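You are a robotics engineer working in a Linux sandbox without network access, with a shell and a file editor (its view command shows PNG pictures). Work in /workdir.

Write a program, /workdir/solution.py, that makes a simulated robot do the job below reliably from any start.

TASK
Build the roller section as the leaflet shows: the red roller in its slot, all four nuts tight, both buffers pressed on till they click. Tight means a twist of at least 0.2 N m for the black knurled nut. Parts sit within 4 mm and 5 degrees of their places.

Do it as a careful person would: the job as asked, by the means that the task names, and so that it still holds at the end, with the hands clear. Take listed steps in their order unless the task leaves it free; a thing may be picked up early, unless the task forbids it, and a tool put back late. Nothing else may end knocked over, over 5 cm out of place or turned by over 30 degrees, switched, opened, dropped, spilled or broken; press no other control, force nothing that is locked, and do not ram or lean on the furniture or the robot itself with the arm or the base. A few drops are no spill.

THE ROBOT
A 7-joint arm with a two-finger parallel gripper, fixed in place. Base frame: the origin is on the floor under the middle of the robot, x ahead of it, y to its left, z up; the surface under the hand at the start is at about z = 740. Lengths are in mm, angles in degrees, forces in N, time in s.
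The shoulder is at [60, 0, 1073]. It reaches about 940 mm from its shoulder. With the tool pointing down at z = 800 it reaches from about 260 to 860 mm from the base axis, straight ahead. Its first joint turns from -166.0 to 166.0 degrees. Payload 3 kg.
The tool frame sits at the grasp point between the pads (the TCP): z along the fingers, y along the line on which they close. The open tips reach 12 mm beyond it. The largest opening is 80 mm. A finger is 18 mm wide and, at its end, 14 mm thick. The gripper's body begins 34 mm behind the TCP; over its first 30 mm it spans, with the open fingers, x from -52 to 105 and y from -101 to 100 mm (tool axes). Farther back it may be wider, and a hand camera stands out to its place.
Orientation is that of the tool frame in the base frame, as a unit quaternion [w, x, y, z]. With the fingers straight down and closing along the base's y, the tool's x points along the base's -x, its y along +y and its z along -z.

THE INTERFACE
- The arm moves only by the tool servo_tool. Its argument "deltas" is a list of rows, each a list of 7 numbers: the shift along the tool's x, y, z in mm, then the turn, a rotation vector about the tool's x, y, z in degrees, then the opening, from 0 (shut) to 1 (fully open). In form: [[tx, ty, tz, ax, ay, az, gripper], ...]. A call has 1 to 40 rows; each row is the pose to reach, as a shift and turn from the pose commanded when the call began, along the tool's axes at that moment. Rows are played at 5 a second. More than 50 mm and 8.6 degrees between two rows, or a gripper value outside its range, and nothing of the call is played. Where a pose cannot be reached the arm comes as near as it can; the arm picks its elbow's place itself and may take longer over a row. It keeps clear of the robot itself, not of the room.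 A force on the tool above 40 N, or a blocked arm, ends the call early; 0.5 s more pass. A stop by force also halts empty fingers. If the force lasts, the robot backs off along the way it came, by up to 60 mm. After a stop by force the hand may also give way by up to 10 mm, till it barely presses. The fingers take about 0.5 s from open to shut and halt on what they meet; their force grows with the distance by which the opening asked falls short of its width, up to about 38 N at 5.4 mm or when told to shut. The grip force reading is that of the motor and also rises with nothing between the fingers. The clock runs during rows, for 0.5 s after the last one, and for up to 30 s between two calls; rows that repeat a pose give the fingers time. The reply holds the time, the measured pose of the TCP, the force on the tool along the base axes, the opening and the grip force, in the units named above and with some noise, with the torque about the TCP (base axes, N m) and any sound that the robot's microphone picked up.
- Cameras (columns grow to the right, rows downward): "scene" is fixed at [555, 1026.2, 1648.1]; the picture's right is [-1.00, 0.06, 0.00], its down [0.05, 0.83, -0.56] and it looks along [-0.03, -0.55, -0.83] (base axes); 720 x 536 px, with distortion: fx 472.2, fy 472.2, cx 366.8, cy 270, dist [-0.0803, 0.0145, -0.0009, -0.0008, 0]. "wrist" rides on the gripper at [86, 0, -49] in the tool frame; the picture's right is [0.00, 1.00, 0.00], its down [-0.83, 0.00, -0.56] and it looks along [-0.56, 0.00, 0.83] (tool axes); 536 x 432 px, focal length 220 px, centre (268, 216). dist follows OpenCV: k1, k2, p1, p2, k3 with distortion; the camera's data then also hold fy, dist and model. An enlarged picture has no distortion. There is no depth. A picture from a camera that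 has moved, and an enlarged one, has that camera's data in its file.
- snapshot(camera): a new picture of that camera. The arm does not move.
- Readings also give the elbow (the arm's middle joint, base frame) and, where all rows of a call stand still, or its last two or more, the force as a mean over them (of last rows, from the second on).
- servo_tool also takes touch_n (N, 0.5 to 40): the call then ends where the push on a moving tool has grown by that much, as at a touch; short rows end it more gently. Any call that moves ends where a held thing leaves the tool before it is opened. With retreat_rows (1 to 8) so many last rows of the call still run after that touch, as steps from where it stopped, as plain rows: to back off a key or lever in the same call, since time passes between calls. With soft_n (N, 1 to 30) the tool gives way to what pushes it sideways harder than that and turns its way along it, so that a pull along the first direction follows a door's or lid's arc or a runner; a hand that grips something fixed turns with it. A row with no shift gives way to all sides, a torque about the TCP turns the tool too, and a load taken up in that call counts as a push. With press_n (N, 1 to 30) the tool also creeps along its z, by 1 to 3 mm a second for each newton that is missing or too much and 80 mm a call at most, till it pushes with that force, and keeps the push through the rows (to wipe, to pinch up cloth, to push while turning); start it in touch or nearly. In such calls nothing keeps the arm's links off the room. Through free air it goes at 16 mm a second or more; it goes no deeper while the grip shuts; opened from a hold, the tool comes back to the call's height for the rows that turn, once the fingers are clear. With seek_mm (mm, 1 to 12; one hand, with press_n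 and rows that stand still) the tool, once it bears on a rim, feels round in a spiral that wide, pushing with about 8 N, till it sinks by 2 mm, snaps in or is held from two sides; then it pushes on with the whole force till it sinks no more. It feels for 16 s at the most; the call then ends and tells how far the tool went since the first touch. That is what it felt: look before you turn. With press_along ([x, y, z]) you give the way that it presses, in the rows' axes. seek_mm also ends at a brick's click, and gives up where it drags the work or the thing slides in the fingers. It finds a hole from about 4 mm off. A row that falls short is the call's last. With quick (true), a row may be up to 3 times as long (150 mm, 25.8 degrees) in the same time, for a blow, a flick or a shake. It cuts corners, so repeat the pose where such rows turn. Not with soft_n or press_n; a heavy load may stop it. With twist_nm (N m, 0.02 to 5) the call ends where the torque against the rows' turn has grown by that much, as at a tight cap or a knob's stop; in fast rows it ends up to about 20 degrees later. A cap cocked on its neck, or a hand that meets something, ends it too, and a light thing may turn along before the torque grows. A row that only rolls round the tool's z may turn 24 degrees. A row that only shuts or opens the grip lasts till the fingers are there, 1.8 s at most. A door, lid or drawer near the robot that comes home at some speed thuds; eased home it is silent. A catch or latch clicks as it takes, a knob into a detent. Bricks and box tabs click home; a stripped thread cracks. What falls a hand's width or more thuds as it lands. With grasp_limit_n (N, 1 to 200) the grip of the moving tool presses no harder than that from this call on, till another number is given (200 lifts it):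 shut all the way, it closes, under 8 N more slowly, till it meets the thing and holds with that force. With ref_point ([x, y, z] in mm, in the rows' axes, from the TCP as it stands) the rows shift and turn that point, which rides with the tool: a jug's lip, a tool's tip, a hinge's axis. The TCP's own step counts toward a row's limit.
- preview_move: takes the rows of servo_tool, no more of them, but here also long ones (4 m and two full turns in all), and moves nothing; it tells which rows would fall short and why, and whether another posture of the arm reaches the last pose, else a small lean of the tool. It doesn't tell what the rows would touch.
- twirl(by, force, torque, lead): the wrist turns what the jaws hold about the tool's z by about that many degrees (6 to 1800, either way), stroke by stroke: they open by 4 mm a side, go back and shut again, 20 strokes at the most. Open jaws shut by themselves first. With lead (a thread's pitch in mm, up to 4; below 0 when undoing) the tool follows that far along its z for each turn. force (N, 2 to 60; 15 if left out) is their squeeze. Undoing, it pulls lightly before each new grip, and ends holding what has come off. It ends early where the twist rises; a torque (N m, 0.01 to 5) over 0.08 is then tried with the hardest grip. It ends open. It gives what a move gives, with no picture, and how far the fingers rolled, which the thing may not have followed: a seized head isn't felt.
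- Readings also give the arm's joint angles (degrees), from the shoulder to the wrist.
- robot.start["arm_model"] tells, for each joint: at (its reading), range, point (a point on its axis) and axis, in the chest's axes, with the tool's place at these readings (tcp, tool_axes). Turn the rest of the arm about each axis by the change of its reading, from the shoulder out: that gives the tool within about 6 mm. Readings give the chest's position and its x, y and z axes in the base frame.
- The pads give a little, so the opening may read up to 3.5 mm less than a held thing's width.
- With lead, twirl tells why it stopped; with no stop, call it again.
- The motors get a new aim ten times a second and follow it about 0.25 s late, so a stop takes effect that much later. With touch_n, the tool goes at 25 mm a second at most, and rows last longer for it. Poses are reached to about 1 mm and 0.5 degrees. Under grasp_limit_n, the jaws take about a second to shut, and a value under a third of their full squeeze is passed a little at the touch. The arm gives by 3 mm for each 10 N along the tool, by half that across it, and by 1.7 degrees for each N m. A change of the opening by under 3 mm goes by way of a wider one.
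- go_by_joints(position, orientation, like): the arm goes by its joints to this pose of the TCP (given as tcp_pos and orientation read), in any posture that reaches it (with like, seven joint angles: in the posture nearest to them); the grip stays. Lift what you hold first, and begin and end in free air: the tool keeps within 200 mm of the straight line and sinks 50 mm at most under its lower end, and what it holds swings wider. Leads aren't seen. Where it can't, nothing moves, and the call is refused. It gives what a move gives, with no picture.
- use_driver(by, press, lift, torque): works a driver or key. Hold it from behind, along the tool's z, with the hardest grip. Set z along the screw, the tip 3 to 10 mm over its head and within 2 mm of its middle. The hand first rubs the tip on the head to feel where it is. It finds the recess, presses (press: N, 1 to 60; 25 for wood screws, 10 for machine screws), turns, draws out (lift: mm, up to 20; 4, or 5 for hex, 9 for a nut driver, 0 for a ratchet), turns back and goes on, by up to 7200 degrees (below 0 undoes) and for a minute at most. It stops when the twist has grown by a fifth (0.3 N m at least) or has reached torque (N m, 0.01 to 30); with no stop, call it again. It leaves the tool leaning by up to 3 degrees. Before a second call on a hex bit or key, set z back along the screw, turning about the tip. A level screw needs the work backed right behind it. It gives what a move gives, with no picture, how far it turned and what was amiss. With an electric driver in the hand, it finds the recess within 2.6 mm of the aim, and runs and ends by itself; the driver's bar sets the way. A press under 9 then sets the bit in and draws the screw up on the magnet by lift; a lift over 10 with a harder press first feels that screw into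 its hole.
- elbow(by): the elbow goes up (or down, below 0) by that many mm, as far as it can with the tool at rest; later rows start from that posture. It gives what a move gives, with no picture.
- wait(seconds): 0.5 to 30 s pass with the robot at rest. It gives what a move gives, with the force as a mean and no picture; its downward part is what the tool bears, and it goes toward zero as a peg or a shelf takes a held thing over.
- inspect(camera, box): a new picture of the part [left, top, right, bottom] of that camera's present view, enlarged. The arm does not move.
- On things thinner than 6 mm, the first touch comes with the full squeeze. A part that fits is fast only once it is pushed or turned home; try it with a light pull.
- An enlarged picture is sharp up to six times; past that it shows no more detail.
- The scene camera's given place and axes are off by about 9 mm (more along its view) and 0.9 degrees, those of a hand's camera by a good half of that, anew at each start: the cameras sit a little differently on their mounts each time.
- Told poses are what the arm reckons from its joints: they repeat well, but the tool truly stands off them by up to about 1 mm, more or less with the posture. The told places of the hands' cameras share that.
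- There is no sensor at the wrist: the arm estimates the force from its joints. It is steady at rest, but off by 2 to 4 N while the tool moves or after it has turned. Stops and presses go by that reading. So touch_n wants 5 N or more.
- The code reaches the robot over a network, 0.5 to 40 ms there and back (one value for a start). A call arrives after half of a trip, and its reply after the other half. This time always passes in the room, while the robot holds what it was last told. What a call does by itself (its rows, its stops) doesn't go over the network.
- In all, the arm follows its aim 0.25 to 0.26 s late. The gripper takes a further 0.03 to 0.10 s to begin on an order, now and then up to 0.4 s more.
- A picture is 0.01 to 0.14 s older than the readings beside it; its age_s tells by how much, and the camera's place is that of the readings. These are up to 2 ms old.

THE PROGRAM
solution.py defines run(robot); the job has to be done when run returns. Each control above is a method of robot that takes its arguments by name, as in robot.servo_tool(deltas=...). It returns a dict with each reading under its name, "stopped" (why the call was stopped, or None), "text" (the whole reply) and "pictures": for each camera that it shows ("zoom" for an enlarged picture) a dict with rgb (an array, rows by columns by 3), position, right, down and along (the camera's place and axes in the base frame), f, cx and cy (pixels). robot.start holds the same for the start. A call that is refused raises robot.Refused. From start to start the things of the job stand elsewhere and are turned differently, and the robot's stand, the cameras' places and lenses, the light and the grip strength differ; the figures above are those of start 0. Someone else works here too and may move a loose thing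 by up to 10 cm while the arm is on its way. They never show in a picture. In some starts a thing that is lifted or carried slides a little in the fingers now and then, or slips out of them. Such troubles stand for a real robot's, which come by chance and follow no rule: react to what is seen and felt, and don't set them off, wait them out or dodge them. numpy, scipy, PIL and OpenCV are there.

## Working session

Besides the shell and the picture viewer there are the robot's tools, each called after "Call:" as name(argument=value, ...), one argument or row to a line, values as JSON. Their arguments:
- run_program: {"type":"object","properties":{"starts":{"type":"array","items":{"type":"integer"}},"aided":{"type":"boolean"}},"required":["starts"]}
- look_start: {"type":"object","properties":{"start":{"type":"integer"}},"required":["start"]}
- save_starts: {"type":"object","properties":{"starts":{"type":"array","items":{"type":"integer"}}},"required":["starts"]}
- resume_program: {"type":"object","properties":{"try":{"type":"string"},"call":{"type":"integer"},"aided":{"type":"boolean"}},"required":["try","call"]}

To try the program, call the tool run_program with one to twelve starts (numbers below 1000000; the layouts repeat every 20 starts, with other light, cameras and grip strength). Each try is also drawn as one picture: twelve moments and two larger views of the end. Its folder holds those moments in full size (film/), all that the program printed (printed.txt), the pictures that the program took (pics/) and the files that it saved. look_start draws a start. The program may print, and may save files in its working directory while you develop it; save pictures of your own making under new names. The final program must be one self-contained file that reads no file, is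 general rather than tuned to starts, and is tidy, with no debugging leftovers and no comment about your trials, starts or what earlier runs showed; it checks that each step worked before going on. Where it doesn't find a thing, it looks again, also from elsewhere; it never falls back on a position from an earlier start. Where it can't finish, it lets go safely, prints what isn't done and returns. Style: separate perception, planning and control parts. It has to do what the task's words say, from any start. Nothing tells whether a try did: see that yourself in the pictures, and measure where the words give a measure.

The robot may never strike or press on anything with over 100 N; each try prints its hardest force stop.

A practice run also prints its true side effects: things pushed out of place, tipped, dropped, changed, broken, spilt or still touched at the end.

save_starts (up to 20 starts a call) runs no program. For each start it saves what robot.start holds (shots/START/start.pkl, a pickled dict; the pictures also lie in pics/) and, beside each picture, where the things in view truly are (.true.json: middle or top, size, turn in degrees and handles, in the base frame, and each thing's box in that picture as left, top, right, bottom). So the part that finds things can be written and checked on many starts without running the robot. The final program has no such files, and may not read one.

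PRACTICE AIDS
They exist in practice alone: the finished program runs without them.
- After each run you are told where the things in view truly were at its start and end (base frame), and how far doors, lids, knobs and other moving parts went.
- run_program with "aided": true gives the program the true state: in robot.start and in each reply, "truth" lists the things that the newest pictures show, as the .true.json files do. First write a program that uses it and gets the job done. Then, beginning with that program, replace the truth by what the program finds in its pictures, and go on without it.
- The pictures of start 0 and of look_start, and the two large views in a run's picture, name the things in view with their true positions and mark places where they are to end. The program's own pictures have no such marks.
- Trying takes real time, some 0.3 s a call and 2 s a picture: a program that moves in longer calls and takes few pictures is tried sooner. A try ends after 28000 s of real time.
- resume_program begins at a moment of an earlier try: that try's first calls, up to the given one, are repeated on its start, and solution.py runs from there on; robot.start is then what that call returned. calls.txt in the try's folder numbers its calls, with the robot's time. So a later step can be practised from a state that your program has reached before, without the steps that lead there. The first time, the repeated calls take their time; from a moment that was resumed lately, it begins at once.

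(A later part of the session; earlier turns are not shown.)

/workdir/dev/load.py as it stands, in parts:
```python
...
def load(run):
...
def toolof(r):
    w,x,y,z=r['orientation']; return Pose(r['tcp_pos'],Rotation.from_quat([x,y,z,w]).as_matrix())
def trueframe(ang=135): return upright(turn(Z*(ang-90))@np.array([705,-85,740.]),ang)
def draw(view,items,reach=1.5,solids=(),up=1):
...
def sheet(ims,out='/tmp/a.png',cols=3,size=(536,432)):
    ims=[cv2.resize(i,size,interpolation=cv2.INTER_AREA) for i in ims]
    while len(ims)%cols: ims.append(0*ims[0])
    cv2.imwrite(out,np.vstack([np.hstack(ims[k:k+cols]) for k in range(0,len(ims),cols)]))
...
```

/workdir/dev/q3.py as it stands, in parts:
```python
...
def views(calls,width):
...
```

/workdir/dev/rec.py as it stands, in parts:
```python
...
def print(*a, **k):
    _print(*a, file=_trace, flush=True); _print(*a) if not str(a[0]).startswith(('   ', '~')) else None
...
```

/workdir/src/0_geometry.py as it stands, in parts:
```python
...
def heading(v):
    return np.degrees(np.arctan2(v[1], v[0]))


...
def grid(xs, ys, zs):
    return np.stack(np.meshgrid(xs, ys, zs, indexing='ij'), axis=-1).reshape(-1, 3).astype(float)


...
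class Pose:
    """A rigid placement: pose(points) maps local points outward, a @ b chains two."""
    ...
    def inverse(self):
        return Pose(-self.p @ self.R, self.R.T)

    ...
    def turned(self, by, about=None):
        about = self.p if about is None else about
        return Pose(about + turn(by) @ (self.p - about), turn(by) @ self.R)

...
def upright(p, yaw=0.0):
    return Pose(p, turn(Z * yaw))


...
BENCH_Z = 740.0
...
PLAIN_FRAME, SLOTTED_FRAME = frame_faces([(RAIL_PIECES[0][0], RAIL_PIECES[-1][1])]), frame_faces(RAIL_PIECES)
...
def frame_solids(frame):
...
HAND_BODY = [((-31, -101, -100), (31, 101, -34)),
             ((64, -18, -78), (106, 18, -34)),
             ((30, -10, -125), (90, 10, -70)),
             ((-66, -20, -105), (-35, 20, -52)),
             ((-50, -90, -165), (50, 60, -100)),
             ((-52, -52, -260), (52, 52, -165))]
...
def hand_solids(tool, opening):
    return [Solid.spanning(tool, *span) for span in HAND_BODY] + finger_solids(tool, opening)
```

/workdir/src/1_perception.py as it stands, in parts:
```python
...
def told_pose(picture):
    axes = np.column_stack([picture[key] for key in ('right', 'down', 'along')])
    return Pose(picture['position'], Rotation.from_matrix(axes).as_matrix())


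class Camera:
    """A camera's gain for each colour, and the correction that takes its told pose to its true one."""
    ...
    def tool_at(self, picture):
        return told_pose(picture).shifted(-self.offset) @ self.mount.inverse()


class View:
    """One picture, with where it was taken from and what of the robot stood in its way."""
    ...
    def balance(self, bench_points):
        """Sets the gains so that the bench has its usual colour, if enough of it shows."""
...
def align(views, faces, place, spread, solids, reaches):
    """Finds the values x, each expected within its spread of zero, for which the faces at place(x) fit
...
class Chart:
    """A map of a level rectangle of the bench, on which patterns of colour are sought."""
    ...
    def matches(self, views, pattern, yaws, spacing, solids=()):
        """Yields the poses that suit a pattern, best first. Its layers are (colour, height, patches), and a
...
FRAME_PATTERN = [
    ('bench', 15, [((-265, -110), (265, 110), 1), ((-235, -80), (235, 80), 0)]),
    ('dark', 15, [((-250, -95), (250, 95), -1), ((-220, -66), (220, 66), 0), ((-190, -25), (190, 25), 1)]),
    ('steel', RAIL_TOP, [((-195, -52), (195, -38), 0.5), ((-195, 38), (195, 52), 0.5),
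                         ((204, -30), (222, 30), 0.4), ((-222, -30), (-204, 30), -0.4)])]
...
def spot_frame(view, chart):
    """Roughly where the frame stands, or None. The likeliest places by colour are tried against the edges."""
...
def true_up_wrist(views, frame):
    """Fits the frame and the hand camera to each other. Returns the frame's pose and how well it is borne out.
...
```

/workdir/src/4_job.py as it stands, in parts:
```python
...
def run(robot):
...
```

View /workdir/runs/073_start5062/film.png

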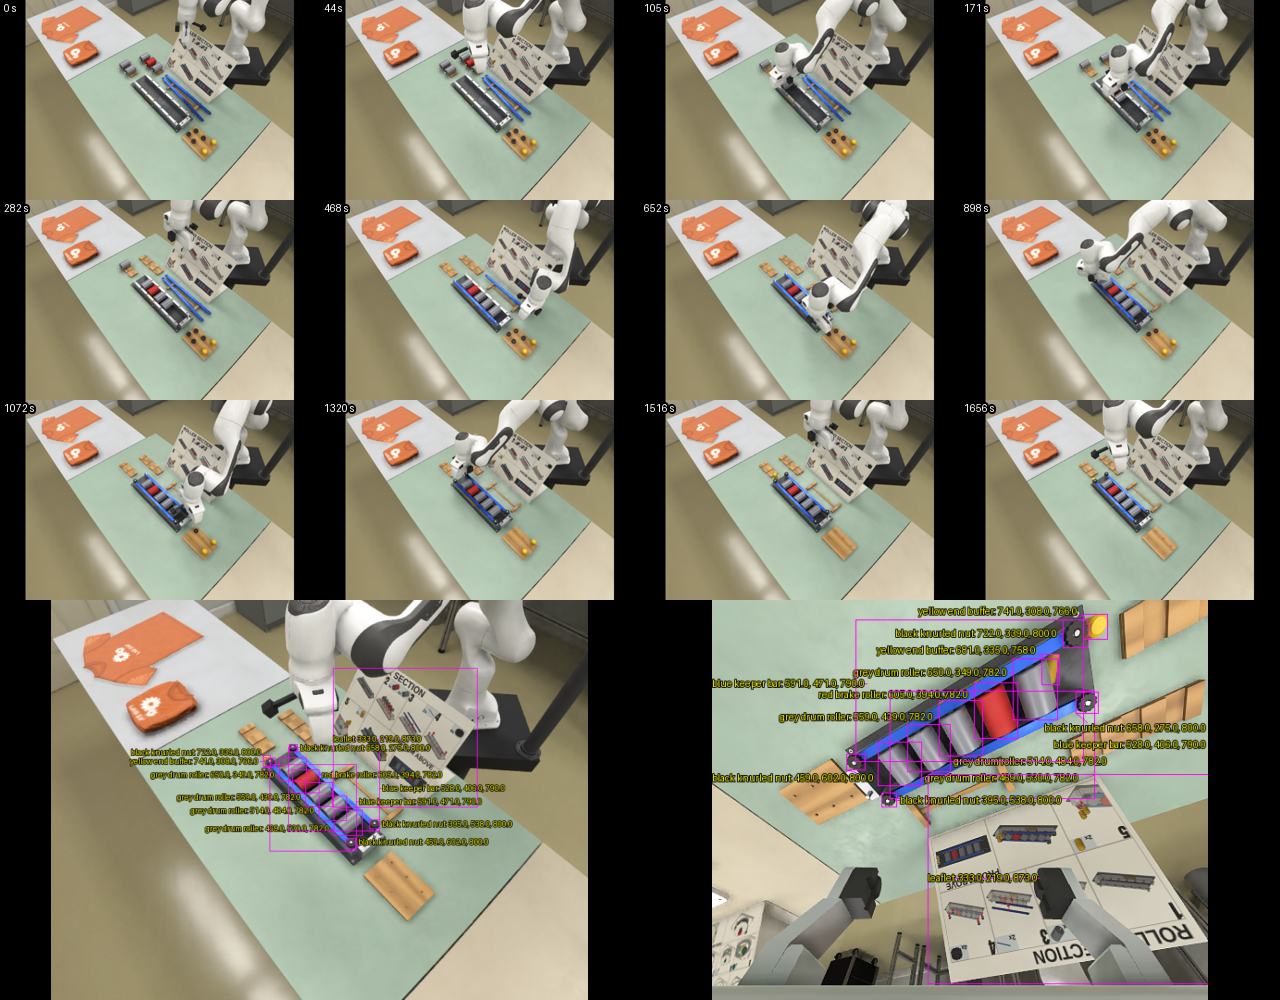

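```bash
cd /workdir && cat src/1_perception.py
```

```text
# ======================================================================================
# Perception
# ======================================================================================

BENCH_RGB = np.array([0.90, 1.0, 0.88])
# Ranges of lightness, red over blue and green over both, each as (low, high, softness).
COLOURS = {
    'bench': ((0.3, 9, 0.1), (-0.1, 0.13, 0.06), (0.07, 0.2, 0.03)),
    'paper': ((0.55, 9, 0.15), (0.05, 0.27, 0.04), (-0.02, 0.075, 0.03)),
    'steel': ((0.85, 9, 0.7), (-0.3, 0.3, 0.1), (-0.1, 0.09, 0.06)),
    'dark': ((-9, 0.58, 0.25), (-0.4, 0.3, 0.2), (-0.2, 0.12, 0.08)),
    'black': ((-9, 0.48, 0.2), (-0.4, 0.65, 0.2), (-0.2, 0.12, 0.08)),
    'grey': ((0.27, 1.15, 0.14), (-0.25, 0.09, 0.08), (-0.1, 0.06, 0.04)),
    'lit grey': ((0.47, 1.15, 0.2), (-0.25, 0.09, 0.08), (-0.1, 0.06, 0.04)),
    'wood': ((0.3, 9, 0.1), (0.38, 1.0, 0.15), (0.0, 0.22, 0.06)),
    'yellow': ((0.15, 9, 0.1), (0.8, 9, 0.3), (0.27, 9, 0.15)),
    'red': ((0.15, 9, 0.1), (0.55, 9, 0.4), (-9, -0.25, 0.2)),
    'blue': ((0.1, 9, 0.1), (-9, -0.5, 0.4), (-9, 9, 1)),
}


def likeness(colour, rgb):
    """How well balanced pixels fit a colour's name, from 0 to 1."""
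    r, g, b = np.moveaxis(rgb + 0.03, -1, 0)
    fit = 1.0
    for value, (low, high, soft) in zip(((r + g + b) / 3, np.log(r / b), np.log(g * g / (r * b)) / 2), COLOURS[colour]):
        fit = fit * np.clip(np.minimum(value - low, high - value) / soft + 0.5, 0, 1)
    return fit


def told_pose(picture):
    axes = np.column_stack([picture[key] for key in ('right', 'down', 'along')])
    return Pose(picture['position'], Rotation.from_matrix(axes).as_matrix())


class Camera:
    """A camera's gain for each colour, and the correction that takes its told pose to its true one."""

    def __init__(self, name, picture):
        self.name, self.picture, self.on_hand = name, picture, name == 'wrist'
        self.gain, self.correction = None, Pose()
        self.samples, self.mount, self.offset = [], Pose(), np.zeros(3)

    def learn_mount(self, picture, tool):
        """The hand camera's told pose is the tool's with a mount on it, plus a small level offset that is fixed in
        the room."""
        self.samples.append((tool, told_pose(picture)))
        rows = [np.hstack([tool.R, np.eye(3, 2)]) for tool, _ in self.samples] + [0.1 * np.eye(2, 5, 3)]
        places = [told.p - tool.p for tool, told in self.samples] + [np.zeros(2)]
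        solution = np.linalg.lstsq(np.vstack(rows), np.concatenate(places))[0]
        axes = Rotation.from_matrix([tool.R.T @ told.R for tool, told in self.samples]).mean().as_matrix()
        self.mount, self.offset = Pose(solution[:3], axes), np.append(solution[3:], 0)

    def tool_at(self, picture):
        return told_pose(picture).shifted(-self.offset) @ self.mount.inverse()


class View:
    """One picture, with where it was taken from and what of the robot stood in its way."""

    def __init__(self, camera, picture, told, blockers, weight=1.0):
        self.camera, self.told, self.blockers, self.weight = camera, told, blockers, weight
        self.rgb = cv2.GaussianBlur(np.asarray(picture['rgb'], np.float32), (0, 0), 0.7)
        self.size = np.array(self.rgb.shape[1::-1])
        self.focal = np.array([picture['f'], picture.get('fy', picture['f'])])
        self.centre = np.array([picture['cx'], picture['cy']]) - 0.5
        self.dist, self.gain = picture.get('dist'), camera.gain

    pose = property(lambda self: self.told.shifted(-self.camera.offset) @ self.camera.correction)

    def project(self, points):
        q = self.pose.local(points)
        xy = q[..., :2] / np.maximum(q[..., 2:], 1.0)
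        if self.dist is not None:
            k1, k2, p1, p2, k3 = self.dist
            r2 = np.minimum((xy ** 2).sum(axis=-1, keepdims=True), 1.5)
            skew = 2 * (xy @ [p2, p1])[..., None]
            xy = xy * (1 + r2 * (k1 + r2 * (k2 + r2 * k3)) + skew) + r2 * [p2, p1]
        return xy * self.focal + self.centre

    def scale(self, points):
        """Pixels per mm at the points."""
        return self.focal[0] / np.maximum(self.pose.local(points)[..., 2], 1.0)

    def shows(self, points, solids=()):
        pixels, eye = self.project(points), self.pose.p
        shown = ((pixels > 3) & (pixels < self.size - 4)).all(axis=1)
        nearer = points + 4 * unit(eye - points)
        for solid in (*self.blockers, *solids):
            if shown.any():
                shown[shown] = ~solid.hides(eye, nearer[shown], 0.7)
        return shown

    def sample(self, pixels):
        """Balanced colours at a two-dimensional array of pixels."""
        return self.gain * cv2.remap(self.rgb, pixels.astype(np.float32), None, cv2.INTER_LINEAR,
                                     borderMode=cv2.BORDER_REPLICATE)

    def balance(self, bench_points):
        """Sets the gains so that the bench has its usual colour, if enough of it shows."""
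        points = bench_points[self.shows(bench_points)]
        if len(points) < 40:
            return
        self.gain = 1.0
        raw = self.sample(self.project(points)[None])[0] + 1
        green = np.log(raw[:, 1] ** 2 / (raw[:, 0] * raw[:, 2])) / 2
        bench = (green > 0.06) & (green < 0.25) & (raw[:, 1] > 0.95 * raw[:, 0]) & (raw[:, 1] > 90)
        if bench.sum() >= 30 or self.camera.gain is None:
            self.camera.gain = BENCH_RGB / np.median(raw[bench] if bench.sum() >= 30 else raw, axis=0)
        self.gain = self.camera.gain


class Trace:
    """The edges that one view shows near the outlines of a model's convex faces."""

    STEPS = np.arange(-27, 24)

    def __init__(self, view, pose, faces, solids, reach):
        self.view = view
        outlines = [self.outline(pose, face) for face in faces]
        points, normals = (np.vstack(column) for column in zip(*outlines))
        colours = np.repeat([face.colour for face in faces], [len(o[0]) for o in outlines])
        shown = view.shows(pose(points), solids)
        self.points, self.normals, self.shown = points[shown], normals[shown], shown.sum()
        self.share = self.shown / sum(face.rim / face.spacing for face in faces)
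        self.targets, self.scale = view.project(pose(self.points)), view.scale(pose(self.points))
        if self.shown:
            self.search(colours[shown], reach)
        self.noise = np.hypot(0.35, max(faces[0].ragged, 0 if view.camera.on_hand else 0.3) * self.scale)

    def outline(self, pose, face):
        corners = face.corners[self.view.pose.local(pose(face.corners))[:, 2] > 8]
        if len(corners) < 3:
            return np.zeros((0, 3)), np.zeros((0, 2))
        pixels = self.view.project(pose(corners))
        ring = cv2.convexHull(pixels.astype(np.float32), returnPoints=False)[:, 0]
        ring = np.append(ring, ring[0])
        run = np.append(0, np.cumsum(np.linalg.norm(np.diff(corners[ring], axis=0), axis=1)))
        at = np.arange(face.spacing / 2, run[-1], face.spacing)
        points = np.column_stack([np.interp(at, run, corners[ring, k]) for k in range(3)])
        tangents = unit(np.diff(pixels[ring], axis=0))[np.searchsorted(run, at) - 1]
        return points, tangents[:, ::-1] * [1, -1]

    def search(self, colours, reach):
        """Moves each target along its normal to the best edge, and drops those that find none."""
        pitch = np.maximum(max(reach / 20, 0.25) * self.scale, 0.6)
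        lines = self.targets[:, None] + (pitch[:, None] * self.STEPS)[..., None] * self.normals[:, None]
        rgb = self.view.sample(lines)
        own = np.zeros(rgb.shape[:2])
        for colour in set(colours):
            own[colours == colour] = likeness(colour, rgb[colours == colour])
        steps = self.STEPS[7:-3]

        def along(values, shift):
            return values[:, 7 + shift:7 + shift + len(steps)]

        contrast = np.linalg.norm(along(rgb, 1) - along(rgb, -1), axis=2)
        offset = pitch[:, None] * steps / np.maximum(reach * self.scale, 2.5)[:, None]
        inside = np.max([along(own, -2), along(own, -3), 0.4 * along(own, -7)], axis=0)
        outside = np.minimum(along(own, 2), along(own, 3))
        merit = np.sqrt(contrast) * inside * (1 - 0.75 * outside) * np.exp(-offset ** 2) * (abs(offset) <= 1)
        rows, best = np.arange(len(rgb)), merit.argmax(axis=1).clip(3, merit.shape[1] - 4)
        found = (merit[rows, best] > 0.05) & (contrast[rows, best] > 0.05)
        for _ in range(2):
            best = best + np.stack([contrast[rows, best + k] for k in (-1, 0, 1)]).argmax(axis=0) - 1
        before, peak, after = (contrast[rows, best + k] for k in (-1, 0, 1))
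        shift = np.clip((after - before) / np.maximum(4 * peak - 2 * before - 2 * after, 1e-6), -0.5, 0.5)
        self.targets = self.targets + (pitch * (steps[best] + shift))[:, None] * self.normals
        self.points, self.normals, self.targets, self.scale = (
            array[found] for array in (self.points, self.normals, self.targets, self.scale))

    def misfit(self, pose, swell):
        """How far the outline, swollen by so many mm, lies outside the edges, in units of their noise."""
        pixels = ((self.view.project(pose(self.points)) - self.targets) * self.normals).sum(axis=1)
        return (pixels + swell * self.scale) / self.noise


def align(views, faces, place, spread, solids, reaches):
    """Finds the values x, each expected within its spread of zero, for which the faces at place(x) fit
    the edges in the views. Returns that pose and the share of the visible outline that bears it out."""
    spread = np.append(spread, 0.25)
    x = np.zeros(len(spread))
    for reach in reaches:
        pose = place(x[:-1] * spread[:-1])
        traces = [Trace(view, pose, faces, solids(pose), reach) for view in views]

        def misfit(values):
            placed = place(values[:-1] * spread[:-1])
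            return np.concatenate([trace.misfit(placed, values[-1] * spread[-1]) for trace in traces])

        errors = misfit(x)
        slopes = np.column_stack([(misfit(x + 0.01 * axis) - errors) / 0.01 for axis in np.eye(len(x))])
        tolerance = np.concatenate([np.maximum(reach * t.scale / t.noise / 3, 1.5) for t in traces])
        trust = np.concatenate([np.full(len(t.points), t.view.weight * min(1, 40 / max(t.shown, 1))) for t in traces])
        step = np.zeros(len(x))
        for _ in range(6):
            weights = trust / tolerance / (1 + ((errors + slopes @ step) / tolerance) ** 2) ** 2
            step = -np.linalg.solve(slopes.T * weights @ slopes + np.eye(len(x)), slopes.T * weights @ errors + x)
        x += step
        x[-1] = np.clip(x[-1], -1.5, 1.5)
    matched = np.sum(abs(misfit(x)) < 4)
    shown = sum(trace.shown for trace in traces)
    return place(x[:-1] * spread[:-1]), matched / max(shown, 1) * min(1, 4 * sum(t.share for t in traces))


WIDE, NARROW = (12, 8, 5, 3, 2, 1.5), (4, 2.5, 1.5, 1.2)
# How high above the bench a loose part's underside may be: on a holder, hung between the rails, on top of the frame.
LEVELS = (7, 24, 52)


def refit(views, kind, pose, doubt, solids, reaches):
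    """The part of that kind near pose as the views show it. doubt is how far off pose may be: in mm sideways,
    in mm up or down, and in degrees."""
    if not views:
        return Part(kind, pose)
    spread = np.repeat(np.array(doubt, float), (2, 1, 3))
    if kind.round_axis is not None:
        spread[3 + kind.round_axis] = 0

    def place(x):
        return Pose(pose.p + x[:3], pose.R @ turn(x[3:]))

    return Part(kind, *align(views, kind.faces, place, spread, lambda _: solids, reaches))


class Chart:
    """A map of a level rectangle of the bench, on which patterns of colour are sought."""

    def __init__(self, pose, half, cell):
        self.pose, self.half, self.cell = pose, np.array(half), cell
        xs, ys = (np.arange(-h, h + cell / 2, cell) for h in half)
        self.shape, self.points = (len(xs), len(ys)), pose(grid(xs, ys, (0,)))

    def paint(self, views, colour, height, solids=()):
        """How much of the colour the views show at that height: from -1 to 1, and 0 where none sees it."""
        points = self.points + self.pose.z * height
        total, count = np.zeros(self.shape), np.zeros(self.shape)
        for view in views:
            shown = view.shows(points, solids).reshape(self.shape)
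            total += shown * (2 * likeness(colour, view.sample(view.project(points).reshape(*self.shape, 2))) - 1)
            count += shown
        return (total / np.maximum(count, 1)).astype(np.float32)

    def gaps(self, taken):
        """Each cell's distance from the nearest one that is taken."""
        return self.cell * (cv2.distanceTransform((~taken).astype(np.uint8), cv2.DIST_L2, 3) - 0.5)

    def kernel(self, patches, yaw):
        size = int(max(np.hypot(*np.max(np.abs([low, high]), axis=0)) for low, high, _ in patches) / self.cell) + 1
        steps = np.arange(-size, size + 1) * self.cell
        q = (grid(steps, steps, (0,)) @ turn(Z * yaw))[:, :2]
        label = np.full(len(q), -1)
        for index, (low, high, _) in enumerate(patches):
            label[((q >= low) & (q <= high)).all(axis=1)] = index
        kernel = sum(weight * (label == k) / max(np.sum(label == k), 1) for k, (*_, weight) in enumerate(patches))
        return kernel.reshape(len(steps), -1).astype(np.float32)

    def matches(self, views, pattern, yaws, spacing, solids=()):
        """Yields the poses that suit a pattern, best first. Its layers are (colour, height, patches), and a
        patch is (low corner, high corner, weight); later patches cover earlier ones."""
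        layers = [(self.paint(views, colour, height, solids), patches) for colour, height, patches in pattern]
        scores = np.array([sum(cv2.filter2D(paint, -1, self.kernel(patches, yaw), borderType=cv2.BORDER_CONSTANT)
                               for paint, patches in layers).ravel() for yaw in yaws])
        best = scores.max(axis=0) / sum(abs(patch[2]) for _, patches in layers for patch in patches)
        while best.max() > 0.15:
            k = best.argmax()
            pose = Pose(self.points[k], self.pose.R @ turn(Z * yaws[scores[:, k].argmax()]))
            yield pose
            best[(abs(pose.local(self.points)[:, :2]) <= spacing).all(axis=1)] = 0


FRAME_PATTERN = [
    ('bench', 15, [((-265, -110), (265, 110), 1), ((-235, -80), (235, 80), 0)]),
    ('dark', 15, [((-250, -95), (250, 95), -1), ((-220, -66), (220, 66), 0), ((-190, -25), (190, 25), 1)]),
    ('steel', RAIL_TOP, [((-195, -52), (195, -38), 0.5), ((-195, 38), (195, 52), 0.5),
                         ((204, -30), (222, 30), 0.4), ((-222, -30), (-204, 30), -0.4)])]


def leaflet_pattern():
    layers = [('paper', 0, [((-LEAFLET_HALF, -20), (LEAFLET_HALF, -2), -1)])]
    for height in (10, 50, 100):
        y = height * np.tan(np.radians(LEAFLET_LEAN))
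        layers.append(('paper', height, [((-LEAFLET_HALF - 30, y - 6), (LEAFLET_HALF + 30, y + 6), -0.4),
                                         ((-LEAFLET_HALF, y - 6), (LEAFLET_HALF, y + 6), 0.6)]))
    return layers


def spot_frame(view, chart):
    """Roughly where the frame stands, or None. The likeliest places by colour are tried against the edges."""
    matches = itertools.islice(chart.matches([view], FRAME_PATTERN, np.arange(0, 360, 4), (50, 50)), 8)
    fits = [align([view], PLAIN_FRAME, pose.nudged, (15, 15, 4, 0.1, 0.1, 3), frame_solids, (14, 10, 7, 4))
            for pose in matches]
    pose, seen = max(fits, key=lambda fit: fit[1], default=(None, 0))
    return upright((*pose.p[:2], BENCH_Z), heading(pose.x)) if seen > 0.55 else None


def fit_frame(views, faces, frame, spread, camera_spread, reaches):
    """Fits the frame to one camera's views, and with it that camera's correction."""
    camera, correction = views[0].camera, views[0].camera.correction

    def place(x):
        camera.correction = correction.nudged(x[6:])
        return frame.nudged(x[:6])

    return align(views, faces, place, np.concatenate([spread, camera_spread]), frame_solids, reaches)


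def true_up_wrist(views, frame):
    """Fits the frame and the hand camera to each other. Returns the frame's pose and how well it is borne out.
    One cross edge of the frame can pass for the next, so the fit is begun at several places along it."""
    camera, correction, fits = views[0].camera, views[0].camera.correction, []
    for by in (0, 7, -7):
        pose, camera.correction = upright((*frame(X * by)[:2], BENCH_Z), heading(frame.x)), correction
        for faces, reaches in ((PLAIN_FRAME, (14, 10, 7, 4, 2.5)), (SLOTTED_FRAME, (2.5, 1.5, 1.5))):
            pose, seen = fit_frame(views, faces, pose, (10, 10, 0.1, 0.05, 0.05, 2), (5, 5, 9, 0.6, 0.6, 0.6), reaches)
        fits.append((pose, seen, camera.correction))
    frame, seen, camera.correction = max(fits, key=lambda fit: fit[1])
    return frame, seen


def aim_scene(view, frame):
    """Corrects the scene camera roughly, so that it sees the frame where the frame is."""
    apparent = spot_frame(view, Chart(frame, (300, 300), 6)) or frame
    view.camera.correction = view.told.inverse() @ frame @ apparent.inverse() @ view.pose


def true_up_scene(views, frame):
    """Fits the scene camera to the frame: first to its plate, and at last to its upper faces alone."""
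    stages = (PLAIN_FRAME[:2], (12, 10, 8, 5)), (PLAIN_FRAME, (5, 3, 2)), (SLOTTED_FRAME[1:], (3, 2, 1.5, 1.5))
    for faces, reaches in stages:
        fit_frame(views, faces, frame, np.zeros(6), (8, 8, 15, 0.8, 0.8, 0.8), reaches)


def find_leaflet(views, chart):
    """The leaflet's stand, from views of its front, or None."""
    for pose in itertools.islice(chart.matches(views, leaflet_pattern(), np.arange(0, 360, 3), (100, 100)), 5):
        pose, seen = align(views, LEAFLET_FACES, pose.nudged, (15, 15, 1, 0.3, 0.1, 3), lambda _: (), (20, 12, 6, 3, 2))
        if seen > 0.55:
            return pose
    return None


def read_red_slot(views, leaflet):
    """The slot in which the leaflet's view from above shows the red roller, or None."""
    chart = Chart(leaflet @ SHEET @ Pose(TOP_VIEW_MIDDLE), TOP_VIEW_HALF, 0.5)
    across = chart.pose.local(chart.points)[:, 0]
    bars, red, buffers = (across[chart.paint(views, colour, 0).ravel() > 0] for colour in ('blue', 'red', 'yellow'))
    if len(bars) < 400 or len(red) < 200 or len(buffers) < 30:
        return None
    left, right = np.percentile(bars, [0.5, 99.5])
    middle, scale = (left + right) / 2, 2 * (STUD_X - NUT.half[0]) / (right - left)
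    along = (np.median(red) - middle) * scale * np.sign(np.median(buffers) - middle)
    slot = int(abs(SLOTS - along).argmin())
    return slot if abs(SLOTS[slot] - along) < 20 else None


def candidates(views, kind, count, chart, world):
    """Yields, for each level and attitude in which a part of the kind can lie, the likeliest few on the chart."""
    screens = leaflet_solids(world.leaflet) + world.assembly()
    colours = ('grey', 'lit grey') if kind is GREY_ROLLER else (kind.faces[0].colour,)
    for tipped, rise, colour in itertools.product((0, 90), LEVELS, colours):
        half = abs(turn(X * tipped) @ kind.half)
        core = np.maximum(half[:2] - 3, 4)
        pattern = [(colour, rise + half[2],
                    [(-half[:2] - 11, half[:2] + 11, -0.7), (-half[:2] - 3, half[:2] + 3, 0), (-core, core, 1)])]
        yaws = [0] if half[0] == half[1] else np.arange(0, 180, 2 if kind is BAR else 15)
        matches = chart.matches(views, pattern, yaws, (2 * half[0] - 8, 2 * half[1] + 2), screens)
        fits = [refit(views, kind, pose @ Pose(Z * (rise + half[2]), turn(X * tipped)), (6, 6, 5), screens, WIDE)
                for pose in itertools.islice((pose for pose in matches if world.in_range(pose.p)), count)]
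        yield [part for part in fits if part.seen > kind.proof and world.has_room_for(part)]


def find_parts(views, kind, count, chart, world):
    """Up to count loose parts of a kind. The usual ways for them to lie are tried first."""
    pool, parts = [], []
    for more in candidates(views, kind, count + 7, chart, world) if count else ():
        pool, parts = sorted(pool + more, key=world.credit, reverse=True), []
        for part in pool:
            if not any(part.overlaps(other, views) for other in parts + world.fitted if other.kind is kind):
                parts.append(part)
        if len(parts) >= count and world.credit(parts[count - 1]) > kind.sure:
            break
    return parts[:count]


def measure(views, part, world):
    """A loose part's pose from close views. If it does not lie as it seemed to, the spot is searched afresh.
    A bar is also tried shifted lengthwise, since the rim of a hole can pass for its end."""
    kind, solids = part.kind, world.solids(without=part)

    def best_fit(guesses):
        turns = {BAR: (0, 90), BUFFER: (0, 180)}.get(kind, (0,))
        starts = [squared(Part(kind, guess.pose @ Pose(R=turn(X * angle))), 45 if kind is BAR else 10)
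                  for guess in guesses for angle in turns]
        fits = [refit(views, kind, start.pose, (5, 5, 4), solids, WIDE)
                for start in starts if kind is not BUFFER or start.pose.z[2] > -0.7]
        return max(fits, key=lambda fit: fit.seen)

    found = best_fit([part])
    if kind is BAR:
        found = best_fit([part, *[found.at(found.pose.shifted(by * found.pose.x)) for by in (0, HOLE_RIM, -HOLE_RIM)]])
    elif found.seen < kind.sure:
        spot = Chart(upright((*part.pose.p[:2], BENCH_Z)), (2.5 * max(kind.half),) * 2, 2)
        others = [other for more in candidates(views, kind, 2, spot, world) for other in more
                  if np.linalg.norm(level(other.pose.p - part.pose.p)) < 30]
        found = best_fit([part, *others])
    return squared(found, 12 if kind is BAR else 4)


def squared(part, within):
    """The part set level, if it is within so many degrees of that; a bar keeps the slope of its length."""
    up = unit(Z - part.pose.x * part.pose.x[2]) if part.kind is BAR else Z
    tip = min((shortest_turn(axis, up) for axis in (*part.pose.R.T, *-part.pose.R.T)), key=np.linalg.norm)
    return part.at(part.pose.turned(tip)) if np.linalg.norm(tip) <= within else part


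class Wood:
    """Where the racks, the rest and the tray are. The thin lath that runs along the rest is lower than they."""

    TOPS = (12.0, 4.5)

    def __init__(self, views, chart, solids):
        wooden = chart.paint(views, 'wood', self.TOPS[0], solids) >= 0.2
        _, patches = cv2.connectedComponents(wooden.astype(np.uint8))
        wooden &= np.bincount(patches.ravel())[patches] >= 12
        broad = cv2.morphologyEx(wooden.astype(np.uint8), cv2.MORPH_OPEN, np.ones((1, 7))) > 0
        self.chart, self.gaps = chart, np.dstack([chart.gaps(broad), chart.gaps(wooden)])

    def distance(self, points):
        q = self.chart.pose.local(points)
        cells = np.clip(np.round((q[:, :2] + self.chart.half) / self.chart.cell), 0, np.array(self.chart.shape) - 1)
        return np.maximum(self.gaps[tuple(cells.astype(int).T)], q[:, 2:] - self.TOPS).min(axis=1)


def open_spots(views, chart, world):
    """A few roomy places on the bare bench that are in front of the leaflet and easy to reach."""
    room = chart.gaps(chart.paint(views, 'bench', 0, world.solids()) < 0.1).ravel()
    room[world.leaflet.local(chart.points)[:, 1] > -55] = 0
    room[np.linalg.norm(level(chart.points - SHOULDER), axis=1) > 665] = 0
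    spots = []
    while room.max() > 40 and len(spots) < 4:
        spots.append(chart.points[room.argmax()])
        room[np.linalg.norm(chart.points - spots[-1], axis=1) < 70] = 0
    return spots
```

```bash
cd /workdir && sed -n 150,295p src/0_geometry.py; cat dev/fake.py; cat dev/q3.py
```

```text
        q = grid(*[np.linspace(-h, h, int(np.ceil(2 * h / spacing)) + 1) for h in self.half])
        q = q[(abs(q) > self.half - 1e-6).any(axis=1)]
        if self.round_axis is not None:
            across, radius = np.arange(3) != self.round_axis, self.half[self.round_axis - 1]
            q[:, across] *= radius / np.maximum(np.linalg.norm(q[:, across], axis=1, keepdims=True), radius)
        return self.pose(q)


# The frame's axes: x along the rails towards the buffers, z up from the bench.
BENCH_Z = 740.0
PLATE_HALF, PLATE_TOP = (225.0, 66.0), 6.0
RAIL_Y, RAIL_HALF, RAIL_TOP = 45.0, (200.0, 7.0), 47.0
SLOTS, SLOT_MOUTH, AXLE_Z = 64.0 * np.arange(-2, 3), 6.3, 42.0
STUD_X, STUD_TOP, HOLE_RIM = 186.0, 66.0, 9.0
BLOCK_X, BLOCK_HALF_Y, BLOCK_TOP = (204.0, 224.5), 35.5, 50.0
PIN_X, PIN_Y, PIN_TOP = 213.0, 19.0, 68.5
THREAD_PITCH, NUT_TRAVEL, KNURL_PITCH = 1.25, 7.5, 30.0

# The leaflet's axes: x along its foot, y from the foot to the back of its stand, z up.
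LEAFLET_HALF, LEAFLET_SHEET, LEAFLET_LEAN, LEAFLET_BASE = 210.0, 300.0, 28.5, 190.0
SHEET = Pose(R=turn(X * (90 - LEAFLET_LEAN)))
TOP_VIEW_MIDDLE, TOP_VIEW_HALF = (128.0, 68.0, 0.0), (76.0, 40.0)


def lathe(profile, count=48):
    return np.vstack([circle(radius, count) + Z * height for radius, height in profile])


def slab(low, high):
    """Corners of a box, with more points between them so that any part of it can be cut off."""
    return grid(*[np.linspace(a, b, int(np.ceil((b - a) / 25)) + 1) for a, b in zip(low, high)])


class Face:
    """A convex shape of one colour, whose outline is sampled at the given spacing and may be ragged."""

    def __init__(self, colour, corners, spacing, ragged=0.12):
        self.colour, self.corners, self.spacing, self.ragged = colour, corners, spacing, ragged
        self.rim = 2 * np.sort(np.ptp(corners, axis=0))[1:].sum()


RAIL_PIECES = list(zip([-RAIL_HALF[0] + 2, *(SLOTS + SLOT_MOUTH)], [*(SLOTS - SLOT_MOUTH), RAIL_HALF[0] - 2]))


def frame_faces(rail_pieces):
    return [Face('dark', slab((-PLATE_HALF[0], -PLATE_HALF[1], 0), (*PLATE_HALF, PLATE_TOP)), 6),
            Face('steel', slab((BLOCK_X[0], -BLOCK_HALF_Y, BLOCK_TOP), (BLOCK_X[1], BLOCK_HALF_Y, BLOCK_TOP)), 4),
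            *[Face('steel', slab((start, y - RAIL_HALF[1], RAIL_TOP), (end, y + RAIL_HALF[1], RAIL_TOP)), 4)
              for start, end in rail_pieces for y in (-RAIL_Y, RAIL_Y)]]


# From afar a slot's two sides are easily mixed up, so the plain frame leaves the slots out.
PLAIN_FRAME, SLOTTED_FRAME = frame_faces([(RAIL_PIECES[0][0], RAIL_PIECES[-1][1])]), frame_faces(RAIL_PIECES)
LEAFLET_FACES = [Face('paper', SHEET(slab((-LEAFLET_HALF, 3, 0), (LEAFLET_HALF, LEAFLET_SHEET, 0))), 8)]


class Kind:
    """A sort of part: how many there are, its size about its middle, the axis it is round about, the shape it
    shows, how much of that outline proves it, and how much leaves no doubt about its pose."""

    def __init__(self, name, count, half, round_axis, face, proof, sure):
        self.name, self.count, self.half, self.round_axis = name, count, np.array(half, float), round_axis
        self.faces, self.proof, self.sure = [face], proof, sure


DRUM_LENGTH = 68.0
DRUM = lathe([(22, -34), (24, -32), (24, 32), (22, 34)]) @ turn(X * 90)
GREY_ROLLER = Kind('grey roller', 4, (24, 37, 24), 1, Face('grey', DRUM, 2), 0.45, 0.65)
RED_ROLLER = Kind('red roller', 1, (24, 37, 24), 1, Face('red', DRUM, 2), 0.45, 0.8)
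BAR = Kind('keeper bar', 2, (200, 8, 4), None, Face('blue', slab((-200, -8, -4), (200, 8, 4)), 3), 0.55, 0.7)
NUT = Kind('nut', 4, (13, 13, 5.5), 2, Face('black', lathe([(12.6, -5.5), (12.6, 5.5)]), 1, 0.35), 0.55, 0.85)
BUFFER = Kind('buffer', 2, (12, 12, 20), 2, Face('yellow', lathe([(12, -20), (12, 17), (9, 20)]), 1.5), 0.55, 0.9)
ROLLERS = (GREY_ROLLER, RED_ROLLER)
KINDS = (*ROLLERS, BAR, NUT, BUFFER)


class Part:
    """One part where it was seen, with the share of its outline that the pictures bore out. It is sided if its
    top, along z, can be told from its bottom. A nut goes on one way only, but looks the same from both sides."""

    def __init__(self, kind, pose, seen=0.0, sided=False):
        self.kind, self.pose, self.seen, self.views = kind, pose, seen, []
        self.sided = sided or kind is BUFFER

    def at(self, pose):
        return Part(self.kind, pose, self.seen, self.sided)

    def solids(self):
        if self.kind in ROLLERS:
            return [Solid(self.pose, half, 1) for half in ((24, 34, 24), (11, 37, 11), (4, 52, 4))]
        return [Solid(self.pose, self.kind.half, self.kind.round_axis)]

    def corners(self):
        return self.pose(self.kind.faces[0].corners)

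    def overlaps(self, other, views):
        """Whether this part stands on the other's line of sight in most of the views."""
        spine = self.pose(np.linspace(-0.6, 0.6, 7)[:, None] * X * self.kind.half[0])
        eyes = [view.pose.p for view in views if view.shows(spine).any()]
        return np.mean([other.solids()[0].hides(eye, 2 * spine - eye) for eye in eyes] or [0]) > 0.4


def bar_ends(bar):
    along = BAR.faces[0].corners[:, 0]
    return [bar.corners()[along * end > 145] for end in (-1, 1)]


def frame_solids(frame):
    solids = [Solid.spanning(frame, (-PLATE_HALF[0], -PLATE_HALF[1], 0), (*PLATE_HALF, PLATE_TOP)),
              Solid.spanning(frame, (BLOCK_X[0], -BLOCK_HALF_Y, 0), (BLOCK_X[1], BLOCK_HALF_Y, BLOCK_TOP))]
    for side in (-1, 1):
        solids.append(Solid(frame @ Pose((0, side * RAIL_Y, RAIL_TOP / 2)), (*RAIL_HALF, RAIL_TOP / 2)))
        solids.append(Solid(frame @ Pose((PIN_X, side * PIN_Y, PIN_TOP - 10)), (5, 5, 10), 2))
        solids += [Solid(frame @ Pose((x, side * RAIL_Y, STUD_TOP - 10)), (4, 4, 10), 2)
                   for x in (-STUD_X, STUD_X)]
    return solids


def leaflet_solids(leaflet):
    return [Solid.spanning(leaflet @ SHEET, (-LEAFLET_HALF, 0, -20), (LEAFLET_HALF, LEAFLET_SHEET, 0)),
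            Solid.spanning(leaflet, (-LEAFLET_HALF, 0, 0), (LEAFLET_HALF, LEAFLET_BASE, 4))]


# The hand, in the tool's axes.
TIP, FULL_OPENING = 12.0, 80.0
HAND_BODY = [((-31, -101, -100), (31, 101, -34)),
             ((64, -18, -78), (106, 18, -34)),
             ((30, -10, -125), (90, 10, -70)),
             ((-66, -20, -105), (-35, 20, -52)),
             ((-50, -90, -165), (50, 60, -100)),
             ((-52, -52, -260), (52, 52, -165))]


def finger_solids(tool, opening):
    solids = []
    for side in (-1, 1):
        inner = side * opening / 2
        solids.append(Solid.spanning(tool, (-9, inner, -8), (9, inner + side * 14.5, TIP)))
        solids.append(Solid.spanning(tool, (-10, inner + side * 4, -21), (10, inner + side * 20, -8)))
        solids.append(Solid.spanning(tool, (-11, inner, -34), (11, inner + side * 27, -21)))
    return solids


def hand_solids(tool, opening):
    return [Solid.spanning(tool, *span) for span in HAND_BODY] + finger_solids(tool, opening)

from load import *
import json
class Fake:
    "serves a clean run's pictures in order; moves are taken as done"
    class Refused(Exception): pass
    def __init__(s,run,start):
        s.start=pickle.load(open(f'/workdir/shots/{start}/start.pkl','rb'))
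        calls=[l.split() for l in open(run+'/calls.txt')]
        s.pc=[int(c[0]) for c in calls if c[3] in('snapshot','inspect')]
        s.fs=[f for f in sorted(glob.glob(run+'/pics/*.png')) if not os.path.basename(f).startswith('000')]
        s.k=0; s.tool=toolof(s.start); s.w=80.
    def pic(s,k):
        f=s.fs[k]; p=json.load(open(f[:-4]+'.json')); p['rgb']=cv2.imread(f)[...,::-1].copy(); p['file']=f; return p
    def seek(s,call): s.k=s.pc.index(call)
    def reply(s):
        x,y,z,w=Rotation.from_matrix(s.tool.R).as_quat()
        return dict(tcp_pos=s.tool.p,orientation=[w,x,y,z],gripper_width=s.w,elbow=posture(s.tool)[0],stopped=None,text='')
    def servo_tool(s,deltas,**k):
        r=deltas[-1]; s.tool=s.tool@Pose(r[:3],turn(np.array(r[3:6]))); s.w=r[6]*80; return s.reply()
    def elbow(s,by): return s.reply()
    def snapshot(s,camera):
        p=s.pic(s.k); assert camera in p['file'],(camera,p['file']); s.k+=1; return dict(pictures={camera:p})
    def inspect(s,camera,box):
        p=s.pic(s.k); assert 'zoom' in p['file'],p['file']; s.k+=1; return dict(pictures={'zoom':p})
from fake import *
r=Fake('/workdir/runs/064_start205',205); j=Job(r); j.begin(); w=j.world
print('frame',w.frame.p,heading(w.frame.x),'true',trueframe().p, 'corr',j.eyes.wrist.correction.p,rotvec(j.eyes.wrist.correction.R))
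def views(calls,width):
    out=[]; j.arm.width=width
    for c in calls:
        p=r.pic(r.pc.index(c)); cam=j.eyes.scene if p['position'][2]>1500 else j.eyes.wrist
        if cam.on_hand: j.arm.reading=cam.tool_at(p)
        v=j.eyes.view(cam,p,1.0 if cam.on_hand else 0.03)
        if 'zoom' not in p['file']: v.balance(j.eyes.bench)
        out.append(v)
    return out
w.fitted=[s.part for s in j.seats[:6]]; w.loose=[p for p in w.loose if p.kind in (NUT,BUFFER)]
seat=j.seats[6]
def rep(name,f):
    off=np.linalg.norm(f.corners()[:, None] - seat.part.corners(), axis=2).min(axis=1).max()
    print(name,'seen %.2f off %.2f'%(f.seen,off),seat.pose.local(f.pose.p),rotvec(seat.pose.R.T@f.pose.R))
V=views([295,296,297,298],25)
f=refit(V,BAR,seat.pose,(2,2,3),w.solids(),WIDE); rep('locate',f)
ims=[draw(v,[(f.pose,BAR.faces)],solids=w.solids()) for v in V]
for cs in ([301,302,303,305,306,307],[310,311,312,314,315,316]):
    V=views(cs,80); f=measure(V,seat.part,w); rep('inspect',f)
    if cs[0]==301: ims+=[draw(v,[(f.pose,BAR.faces)],solids=w.solids()) for v in V]
sheet(ims,cols=4,size=(480,387))
print('truth',seat.pose.local(np.array([528,407,791.])))
```

```bash
cd /workdir && cat dev/q6.py; cat dev/load.py; ls runs/073_start5062/pics | head -40 | tr '\n' ' '; head -32 runs/073_start5062/calls.txt | tr '\n' ';'
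```

```text
from load import *
import copy
def go(run):
    L=load(run); out=[]
    n=next(i for i,(a,kw,r) in enumerate(L) if i>20 and a=='snapshot' and kw['camera']=='scene')
    L=L[:n]; ang=90 if int(run.split('start')[1])%20 in(1,7,14) else 135; T=trueframe(ang)
    def calib(d):
        M=[]
        for a,kw,r in L:
            r=dict(r); r['pictures']={k:dict(p,position=np.array(p['position'])+(d*np.array(p['along']) if p['position'][2]<1500 else 0)) for k,p in r['pictures'].items()}; M.append((a,kw,r))
        cams,D=all_views(M,None,T(grid(np.arange(-450, 450, 20), np.arange(-140, 200, 20), (0,))))
        W=[v for v in D.values() if v.camera.on_hand]; views,close=W[:3],W[-8:]
        frame=T.nudged(np.array([8,-8,0,0,0,1.]))
        frame = spot_frame(views[-3], Chart(frame, (300, 300), 4)) or frame
        frame, s1 = true_up_wrist(views, frame)
        leaf=find_leaflet(views, Chart(frame, (500, 500), 6))
        frame, s2 = true_up_wrist(views+close, frame)
        return frame,s1,s2,cams['wrist'].correction,leaf
    f0,_,_,c0,l0=calib(0); line=f'{run[-12:]} c0 {c0.p} err {T.local(f0.p)[:2]} |'
    for true_err in (-33,33):
        d=c0.p[2]-true_err
        f,s1,s2,c,l=calib(d); e=np.linalg.norm(c.p+Z*d-c0.p)
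        line+=f' {s1:.2f}/{s2:.2f} {e:.1f} {np.linalg.norm(f.p-f0.p):.1f} {np.linalg.norm(l.p-l0.p) if l else -1:.0f}|'
    return line
if __name__=='__main__':
    from multiprocessing import Pool
    runs=sorted(glob.glob('/workdir/runs/052*')+glob.glob('/workdir/runs/066*')+glob.glob('/workdir/runs/046*'))
    with Pool(2) as p:
        for o in p.imap(go,runs): print(o,flush=True)
import pickle,glob,cv2,os,sys,numpy as np
sys.path.insert(0,'/workdir/dev')
np.set_printoptions(precision=2,suppress=True,linewidth=200)
def src():
    g={}
    for f in sorted(glob.glob('/workdir/src/[0-9]*.py')): exec(compile(open(f).read(),f,'exec'),g)
    return g
def load(run):
    "log with the pictures put back"
    run=run if '/' in run else glob.glob(f'/workdir/runs/{run}*')[0]
    log=pickle.load(open(run+'/log.pkl','rb'))
    files=sorted(glob.glob(run+'/pics/*.png'),key=lambda f:int(os.path.basename(f).split('_')[0]))
    files=[f for f in files if not os.path.basename(f).startswith('000')]
    n0=sum(len(r['pictures']) for _,_,r in log[1:]); files=files[len(files)-n0:]
    for k,p in log[0][2]['pictures'].items():
        f=f'{run}/pics/000_{k}.png'
        if os.path.exists(f): p['rgb']=cv2.imread(f)[...,::-1].copy()
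    it=iter(files)
    for n,kw,r in log[1:]:
        for k,p in r['pictures'].items():
            f=next(it); assert f.endswith(k+'.png'),(f,k); p['rgb']=cv2.imread(f)[...,::-1].copy(); p['file']=f
    return log
G=src(); globals().update({k:v for k,v in G.items() if not k.startswith('__')})
def toolof(r):
    w,x,y,z=r['orientation']; return Pose(r['tcp_pos'],Rotation.from_quat([x,y,z,w]).as_matrix())
def trueframe(ang=135): return upright(turn(Z*(ang-90))@np.array([705,-85,740.]),ang)
def draw(view,items,reach=1.5,solids=(),up=1):
    "items: (pose,faces)"
    im=np.clip(view.rgb[...,::-1],0,255).astype(np.uint8).copy()
    if up!=1: im=cv2.resize(im,None,fx=up,fy=up)
    for pose,faces in items:
        t=Trace(view,pose,faces,solids,reach)
        pts=np.vstack([t.outline(pose,f)[0] for f in faces]); 
        if len(pts):
            pts=pose(pts); pts=pts[view.shows(pts,solids)]
            for p in (view.project(pts)+.5)*up-.5: cv2.circle(im,tuple((p*16).astype(int)),12,(0,0,255),-1,cv2.LINE_AA,4)
        e=t.misfit(pose,0)
        for p,k in zip((t.targets+.5)*up-.5,e): cv2.circle(im,tuple((p*16).astype(int)),12,(0,255,0) if abs(k)<4 else (255,0,255),-1,cv2.LINE_AA,4)
    return im
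def all_views(log,cams=None,bench=None):
    learn=cams is None
    if learn:
        cams={k:Camera(k,log[0][2]['pictures'][k]) for k in('scene','wrist')}; cams['wrist'].learn_mount(cams['wrist'].picture,toolof(log[0][2]))
    D={}; last=log[0][2]; tool=toolof(last)
    for i,(n,kw,r) in enumerate(log):
        if 'tcp_pos' in r: last=r; tool=toolof(r)
        if n in('snapshot','inspect'):
            cam=cams[kw['camera']]; pic=list(r['pictures'].values())[0]
            if cam.on_hand:
                if learn: cam.learn_mount(pic,toolof(last))
                tool=cam.tool_at(pic)
            hs=hand_solids(tool,last['gripper_width'])
            v=View(cam,pic,told_pose(pic), [hs[0]]+hs[-6:] if cam.name=='wrist' else hs)
            v.file=pic['file']; v.zoom=n=='inspect'; v.i=i; v.tool=tool; v.width=last['gripper_width']
            if n=='snapshot': v.balance(bench)
            D[i]=v
    return cams,D
class _U(pickle.Unpickler):
    def persistent_load(s,n): return None if n=='REC' else G[n]
def state(run,n=None):
    "the Job's dict as saved at call n (default the last)"
    run=run if '/' in run else glob.glob(f'/workdir/runs/{run}*')[0]
    fs={int(f.split('_')[-1][:-4]):f for f in glob.glob(run+'/state_*.pkl')}
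    n=max(k for k in fs if n is None or k<=n)
    import types
    return types.SimpleNamespace(**_U(open(fs[n],'rb')).load())
def replay(run,n=None):
    "state, views by call number (with the run's own calibration), log"
    st=state(run,n); log=load(run)
    _,D=all_views(log,{'scene':st.eyes.scene,'wrist':st.eyes.wrist},st.eyes.bench)
    return st,D,log
def sheet(ims,out='/tmp/a.png',cols=3,size=(536,432)):
    ims=[cv2.resize(i,size,interpolation=cv2.INTER_AREA) for i in ims]
    while len(ims)%cols: ims.append(0*ims[0])
    cv2.imwrite(out,np.vstack([np.hstack(ims[k:k+cols]) for k in range(0,len(ims),cols)]))
Part.sided=False
000_scene.json 000_scene.png 000_wrist.json 000_wrist.png 002_scene.json 002_scene.png 006_wrist.json 006_wrist.png 008_wrist.json 008_wrist.png 011_wrist.json 011_wrist.png 014_zoom.json 014_zoom.png 016_wrist.json 016_wrist.png 017_zoom.json 017_zoom.png 020_wrist.json 020_wrist.png 021_zoom.json 021_zoom.png 023_wrist.json 023_wrist.png 024_zoom.json 024_zoom.png 027_wrist.json 027_wrist.png 028_zoom.json 028_zoom.png 031_scene.json 031_scene.png 032_zoom.json 032_zoom.png 033_zoom.json 033_zoom.png 034_scene.json 034_scene.png 037_zoom.json 037_zoom.png 1 1.6 s servo_tool;2 1.6 s snapshot;3 8.9 s servo_tool;4 10.7 s servo_tool;5 10.7 s snapshot;6 13.0 s servo_tool;7 13.0 s snapshot;8 16.8 s servo_tool;9 16.8 s snapshot;10 23.9 s servo_tool;11 24.0 s inspect;12 28.4 s servo_tool;13 28.4 s snapshot;14 28.4 s inspect;15 32.1 s servo_tool;16 32.1 s snapshot;17 32.2 s inspect;18 34.9 s servo_tool;19 34.9 s snapshot;20 35.0 s inspect;21 38.8 s servo_tool;22 38.8 s snapshot;23 38.8 s inspect;24 44.4 s servo_tool;25 44.4 s snapshot;26 45.7 s inspect;27 45.7 s inspect;28 46.0 s snapshot;29 80.7 s servo_tool;30 80.7 s inspect;31 82.5 s servo_tool;32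 82.5 s inspect;
```

Call:
save_starts(
  starts=[5062,30464,17263],
)

```text
shots/5062: start.pkl, pics/000_scene.true.json, pics/000_wrist.true.json
shots/30464: start.pkl, pics/000_scene.true.json, pics/000_wrist.true.json
shots/17263: start.pkl, pics/000_scene.true.json, pics/000_wrist.true.json
```

```bash
cd /workdir/dev && cat > e1.py <<'E'
from load import *
import json
S0=pickle.load(open('/workdir/shots/0/start.pkl','rb'))
def pics(run):
    out=[]
    for f in sorted(glob.glob(run+'/pics/*.png'),key=lambda f:int(os.path.basename(f).split('_')[0]))[:24]:
        p=json.load(open(f[:-4]+'.json')); p['file']=f; p['rgb']=cv2.imread(f)[...,::-1].copy(); out.append(p)
    return out
def opening(run):
    P=pics(run); n=int(run.split('start')[1]); T=trueframe(90 if n%20 in(1,7,14) else 135)
    sc=Camera('scene',P[0]); wr=Camera('wrist',P[1]); wr.mount=toolof(S0).inverse()@told_pose(S0['pictures']['wrist'])
    bench=T(grid(np.arange(-450, 450, 20), np.arange(-140, 200, 20), (0,)))
    V=[]
    for p in P[2:]:
        hand=p['position'][2]<1500
        if not hand and len(V)>6: break
        hs=hand_solids(wr.tool_at(p),80) if hand else []
        v=View(wr if hand else sc,p,told_pose(p),hs[:1]+hs[len(HAND_BODY):] if hand else hs); v.file=p['file']
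        if 'zoom' not in p['file']: v.balance(bench)
        V.append(v)
    return T,V
if __name__=='__main__':
    T,V=opening('/workdir/runs/073_start5062')
    print([os.path.basename(v.file) for v in V])
    f=spot_frame(V[0],Chart(upright((400, 0, BENCH_Z)), (700, 1000), 6)); print('scene',f.p,heading(f.x))
    W=[v for v in V if v.camera.on_hand]; views,close=W[:3],W[-8:]
    chart=Chart(f,(300,300),4)
    for pose in itertools.islice(chart.matches([views[0]], FRAME_PATTERN, np.arange(0, 360, 4), (50, 50)), 8):
        p,s=align([views[0]], PLAIN_FRAME, pose.nudged, (15, 15, 4, 0.1, 0.1, 3), frame_solids, (14, 10, 7, 4)); print('  ',pose.p,heading(pose.x),p.p,heading(p.x),s)
    f=spot_frame(views[0],chart) or f; print('wrist',f.p,heading(f.x))
    for flip in (0,180):
        W[0].camera.correction=Pose()
        g,s=true_up_wrist(views,f.turned(Z*flip)); print(flip,g.p,heading(g.x),s)
        g,s=true_up_wrist(views+close,g); print(flip,g.p,heading(g.x),s)
    sheet([draw(v,[(g,SLOTTED_FRAME)],solids=frame_solids(g)) for v in views+close[1::2]]+[draw(V[0],[])],cols=4,size=(480,387))
E
time python e1.py
```

```text
['002_scene.png', '006_wrist.png', '008_wrist.png', '011_wrist.png', '014_zoom.png', '016_wrist.png', '017_zoom.png', '020_wrist.png', '021_zoom.png', '023_wrist.png', '024_zoom.png', '027_wrist.png', '028_zoom.png']
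scene [553.58 438.94 740.  ] 134.84271481290764
   [562.05 430.43 740.  ] -45.15728518709237 [562.42 428.99 737.49] -45.448340891670846 0.8244444444444444
   [525.38 467.3  740.  ] -45.15728518709237 [525.32 466.72 737.6 ] -45.43664758677531 0.7685589519650655
   [610.   382.22 740.  ] -45.15728518709237 [613.49 377.23 737.73] -45.457055394575555 0.7392344497607656
   [483.07 509.84 740.  ] 134.84271481290764 [482.93 509.78 737.57] 134.58300751073543 0.6293103448275862
   [646.66 345.34 740.  ] -45.15728518709237 [646.37 343.72 737.48] -45.47554793643053 0.6898395721925134
   [446.4  546.71 740.  ] 134.84271481290764 [447.65 545.66 737.67] 134.56399733854016 0.5256410256410257
   [326.83 264.2  740.  ] -49.15728518709238 [323.84 271.15 740.1 ] -50.979149009766836 0.13068181818181818
   [683.33 308.47 740.  ] -45.15728518709237 [689.97 299.43 737.8 ] -45.49276858263209 0.621875
wrist [562.42 428.99 740.  ] -45.44834089167084
0 [558.91 439.88 740.  ] -44.985619392310596 0.8534351145038168
0 [556.66 438.29 740.  ] -44.91737408961964 0.8446766450155323
180 [558.11 439.78 740.  ] 135.0327351248741 0.9175491679273827
180 [556.67 438.35 740.  ] 135.08421145271174 0.9309957924263674
real	0m5.413s
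user	0m5.586s
sys	0m0.080s
```

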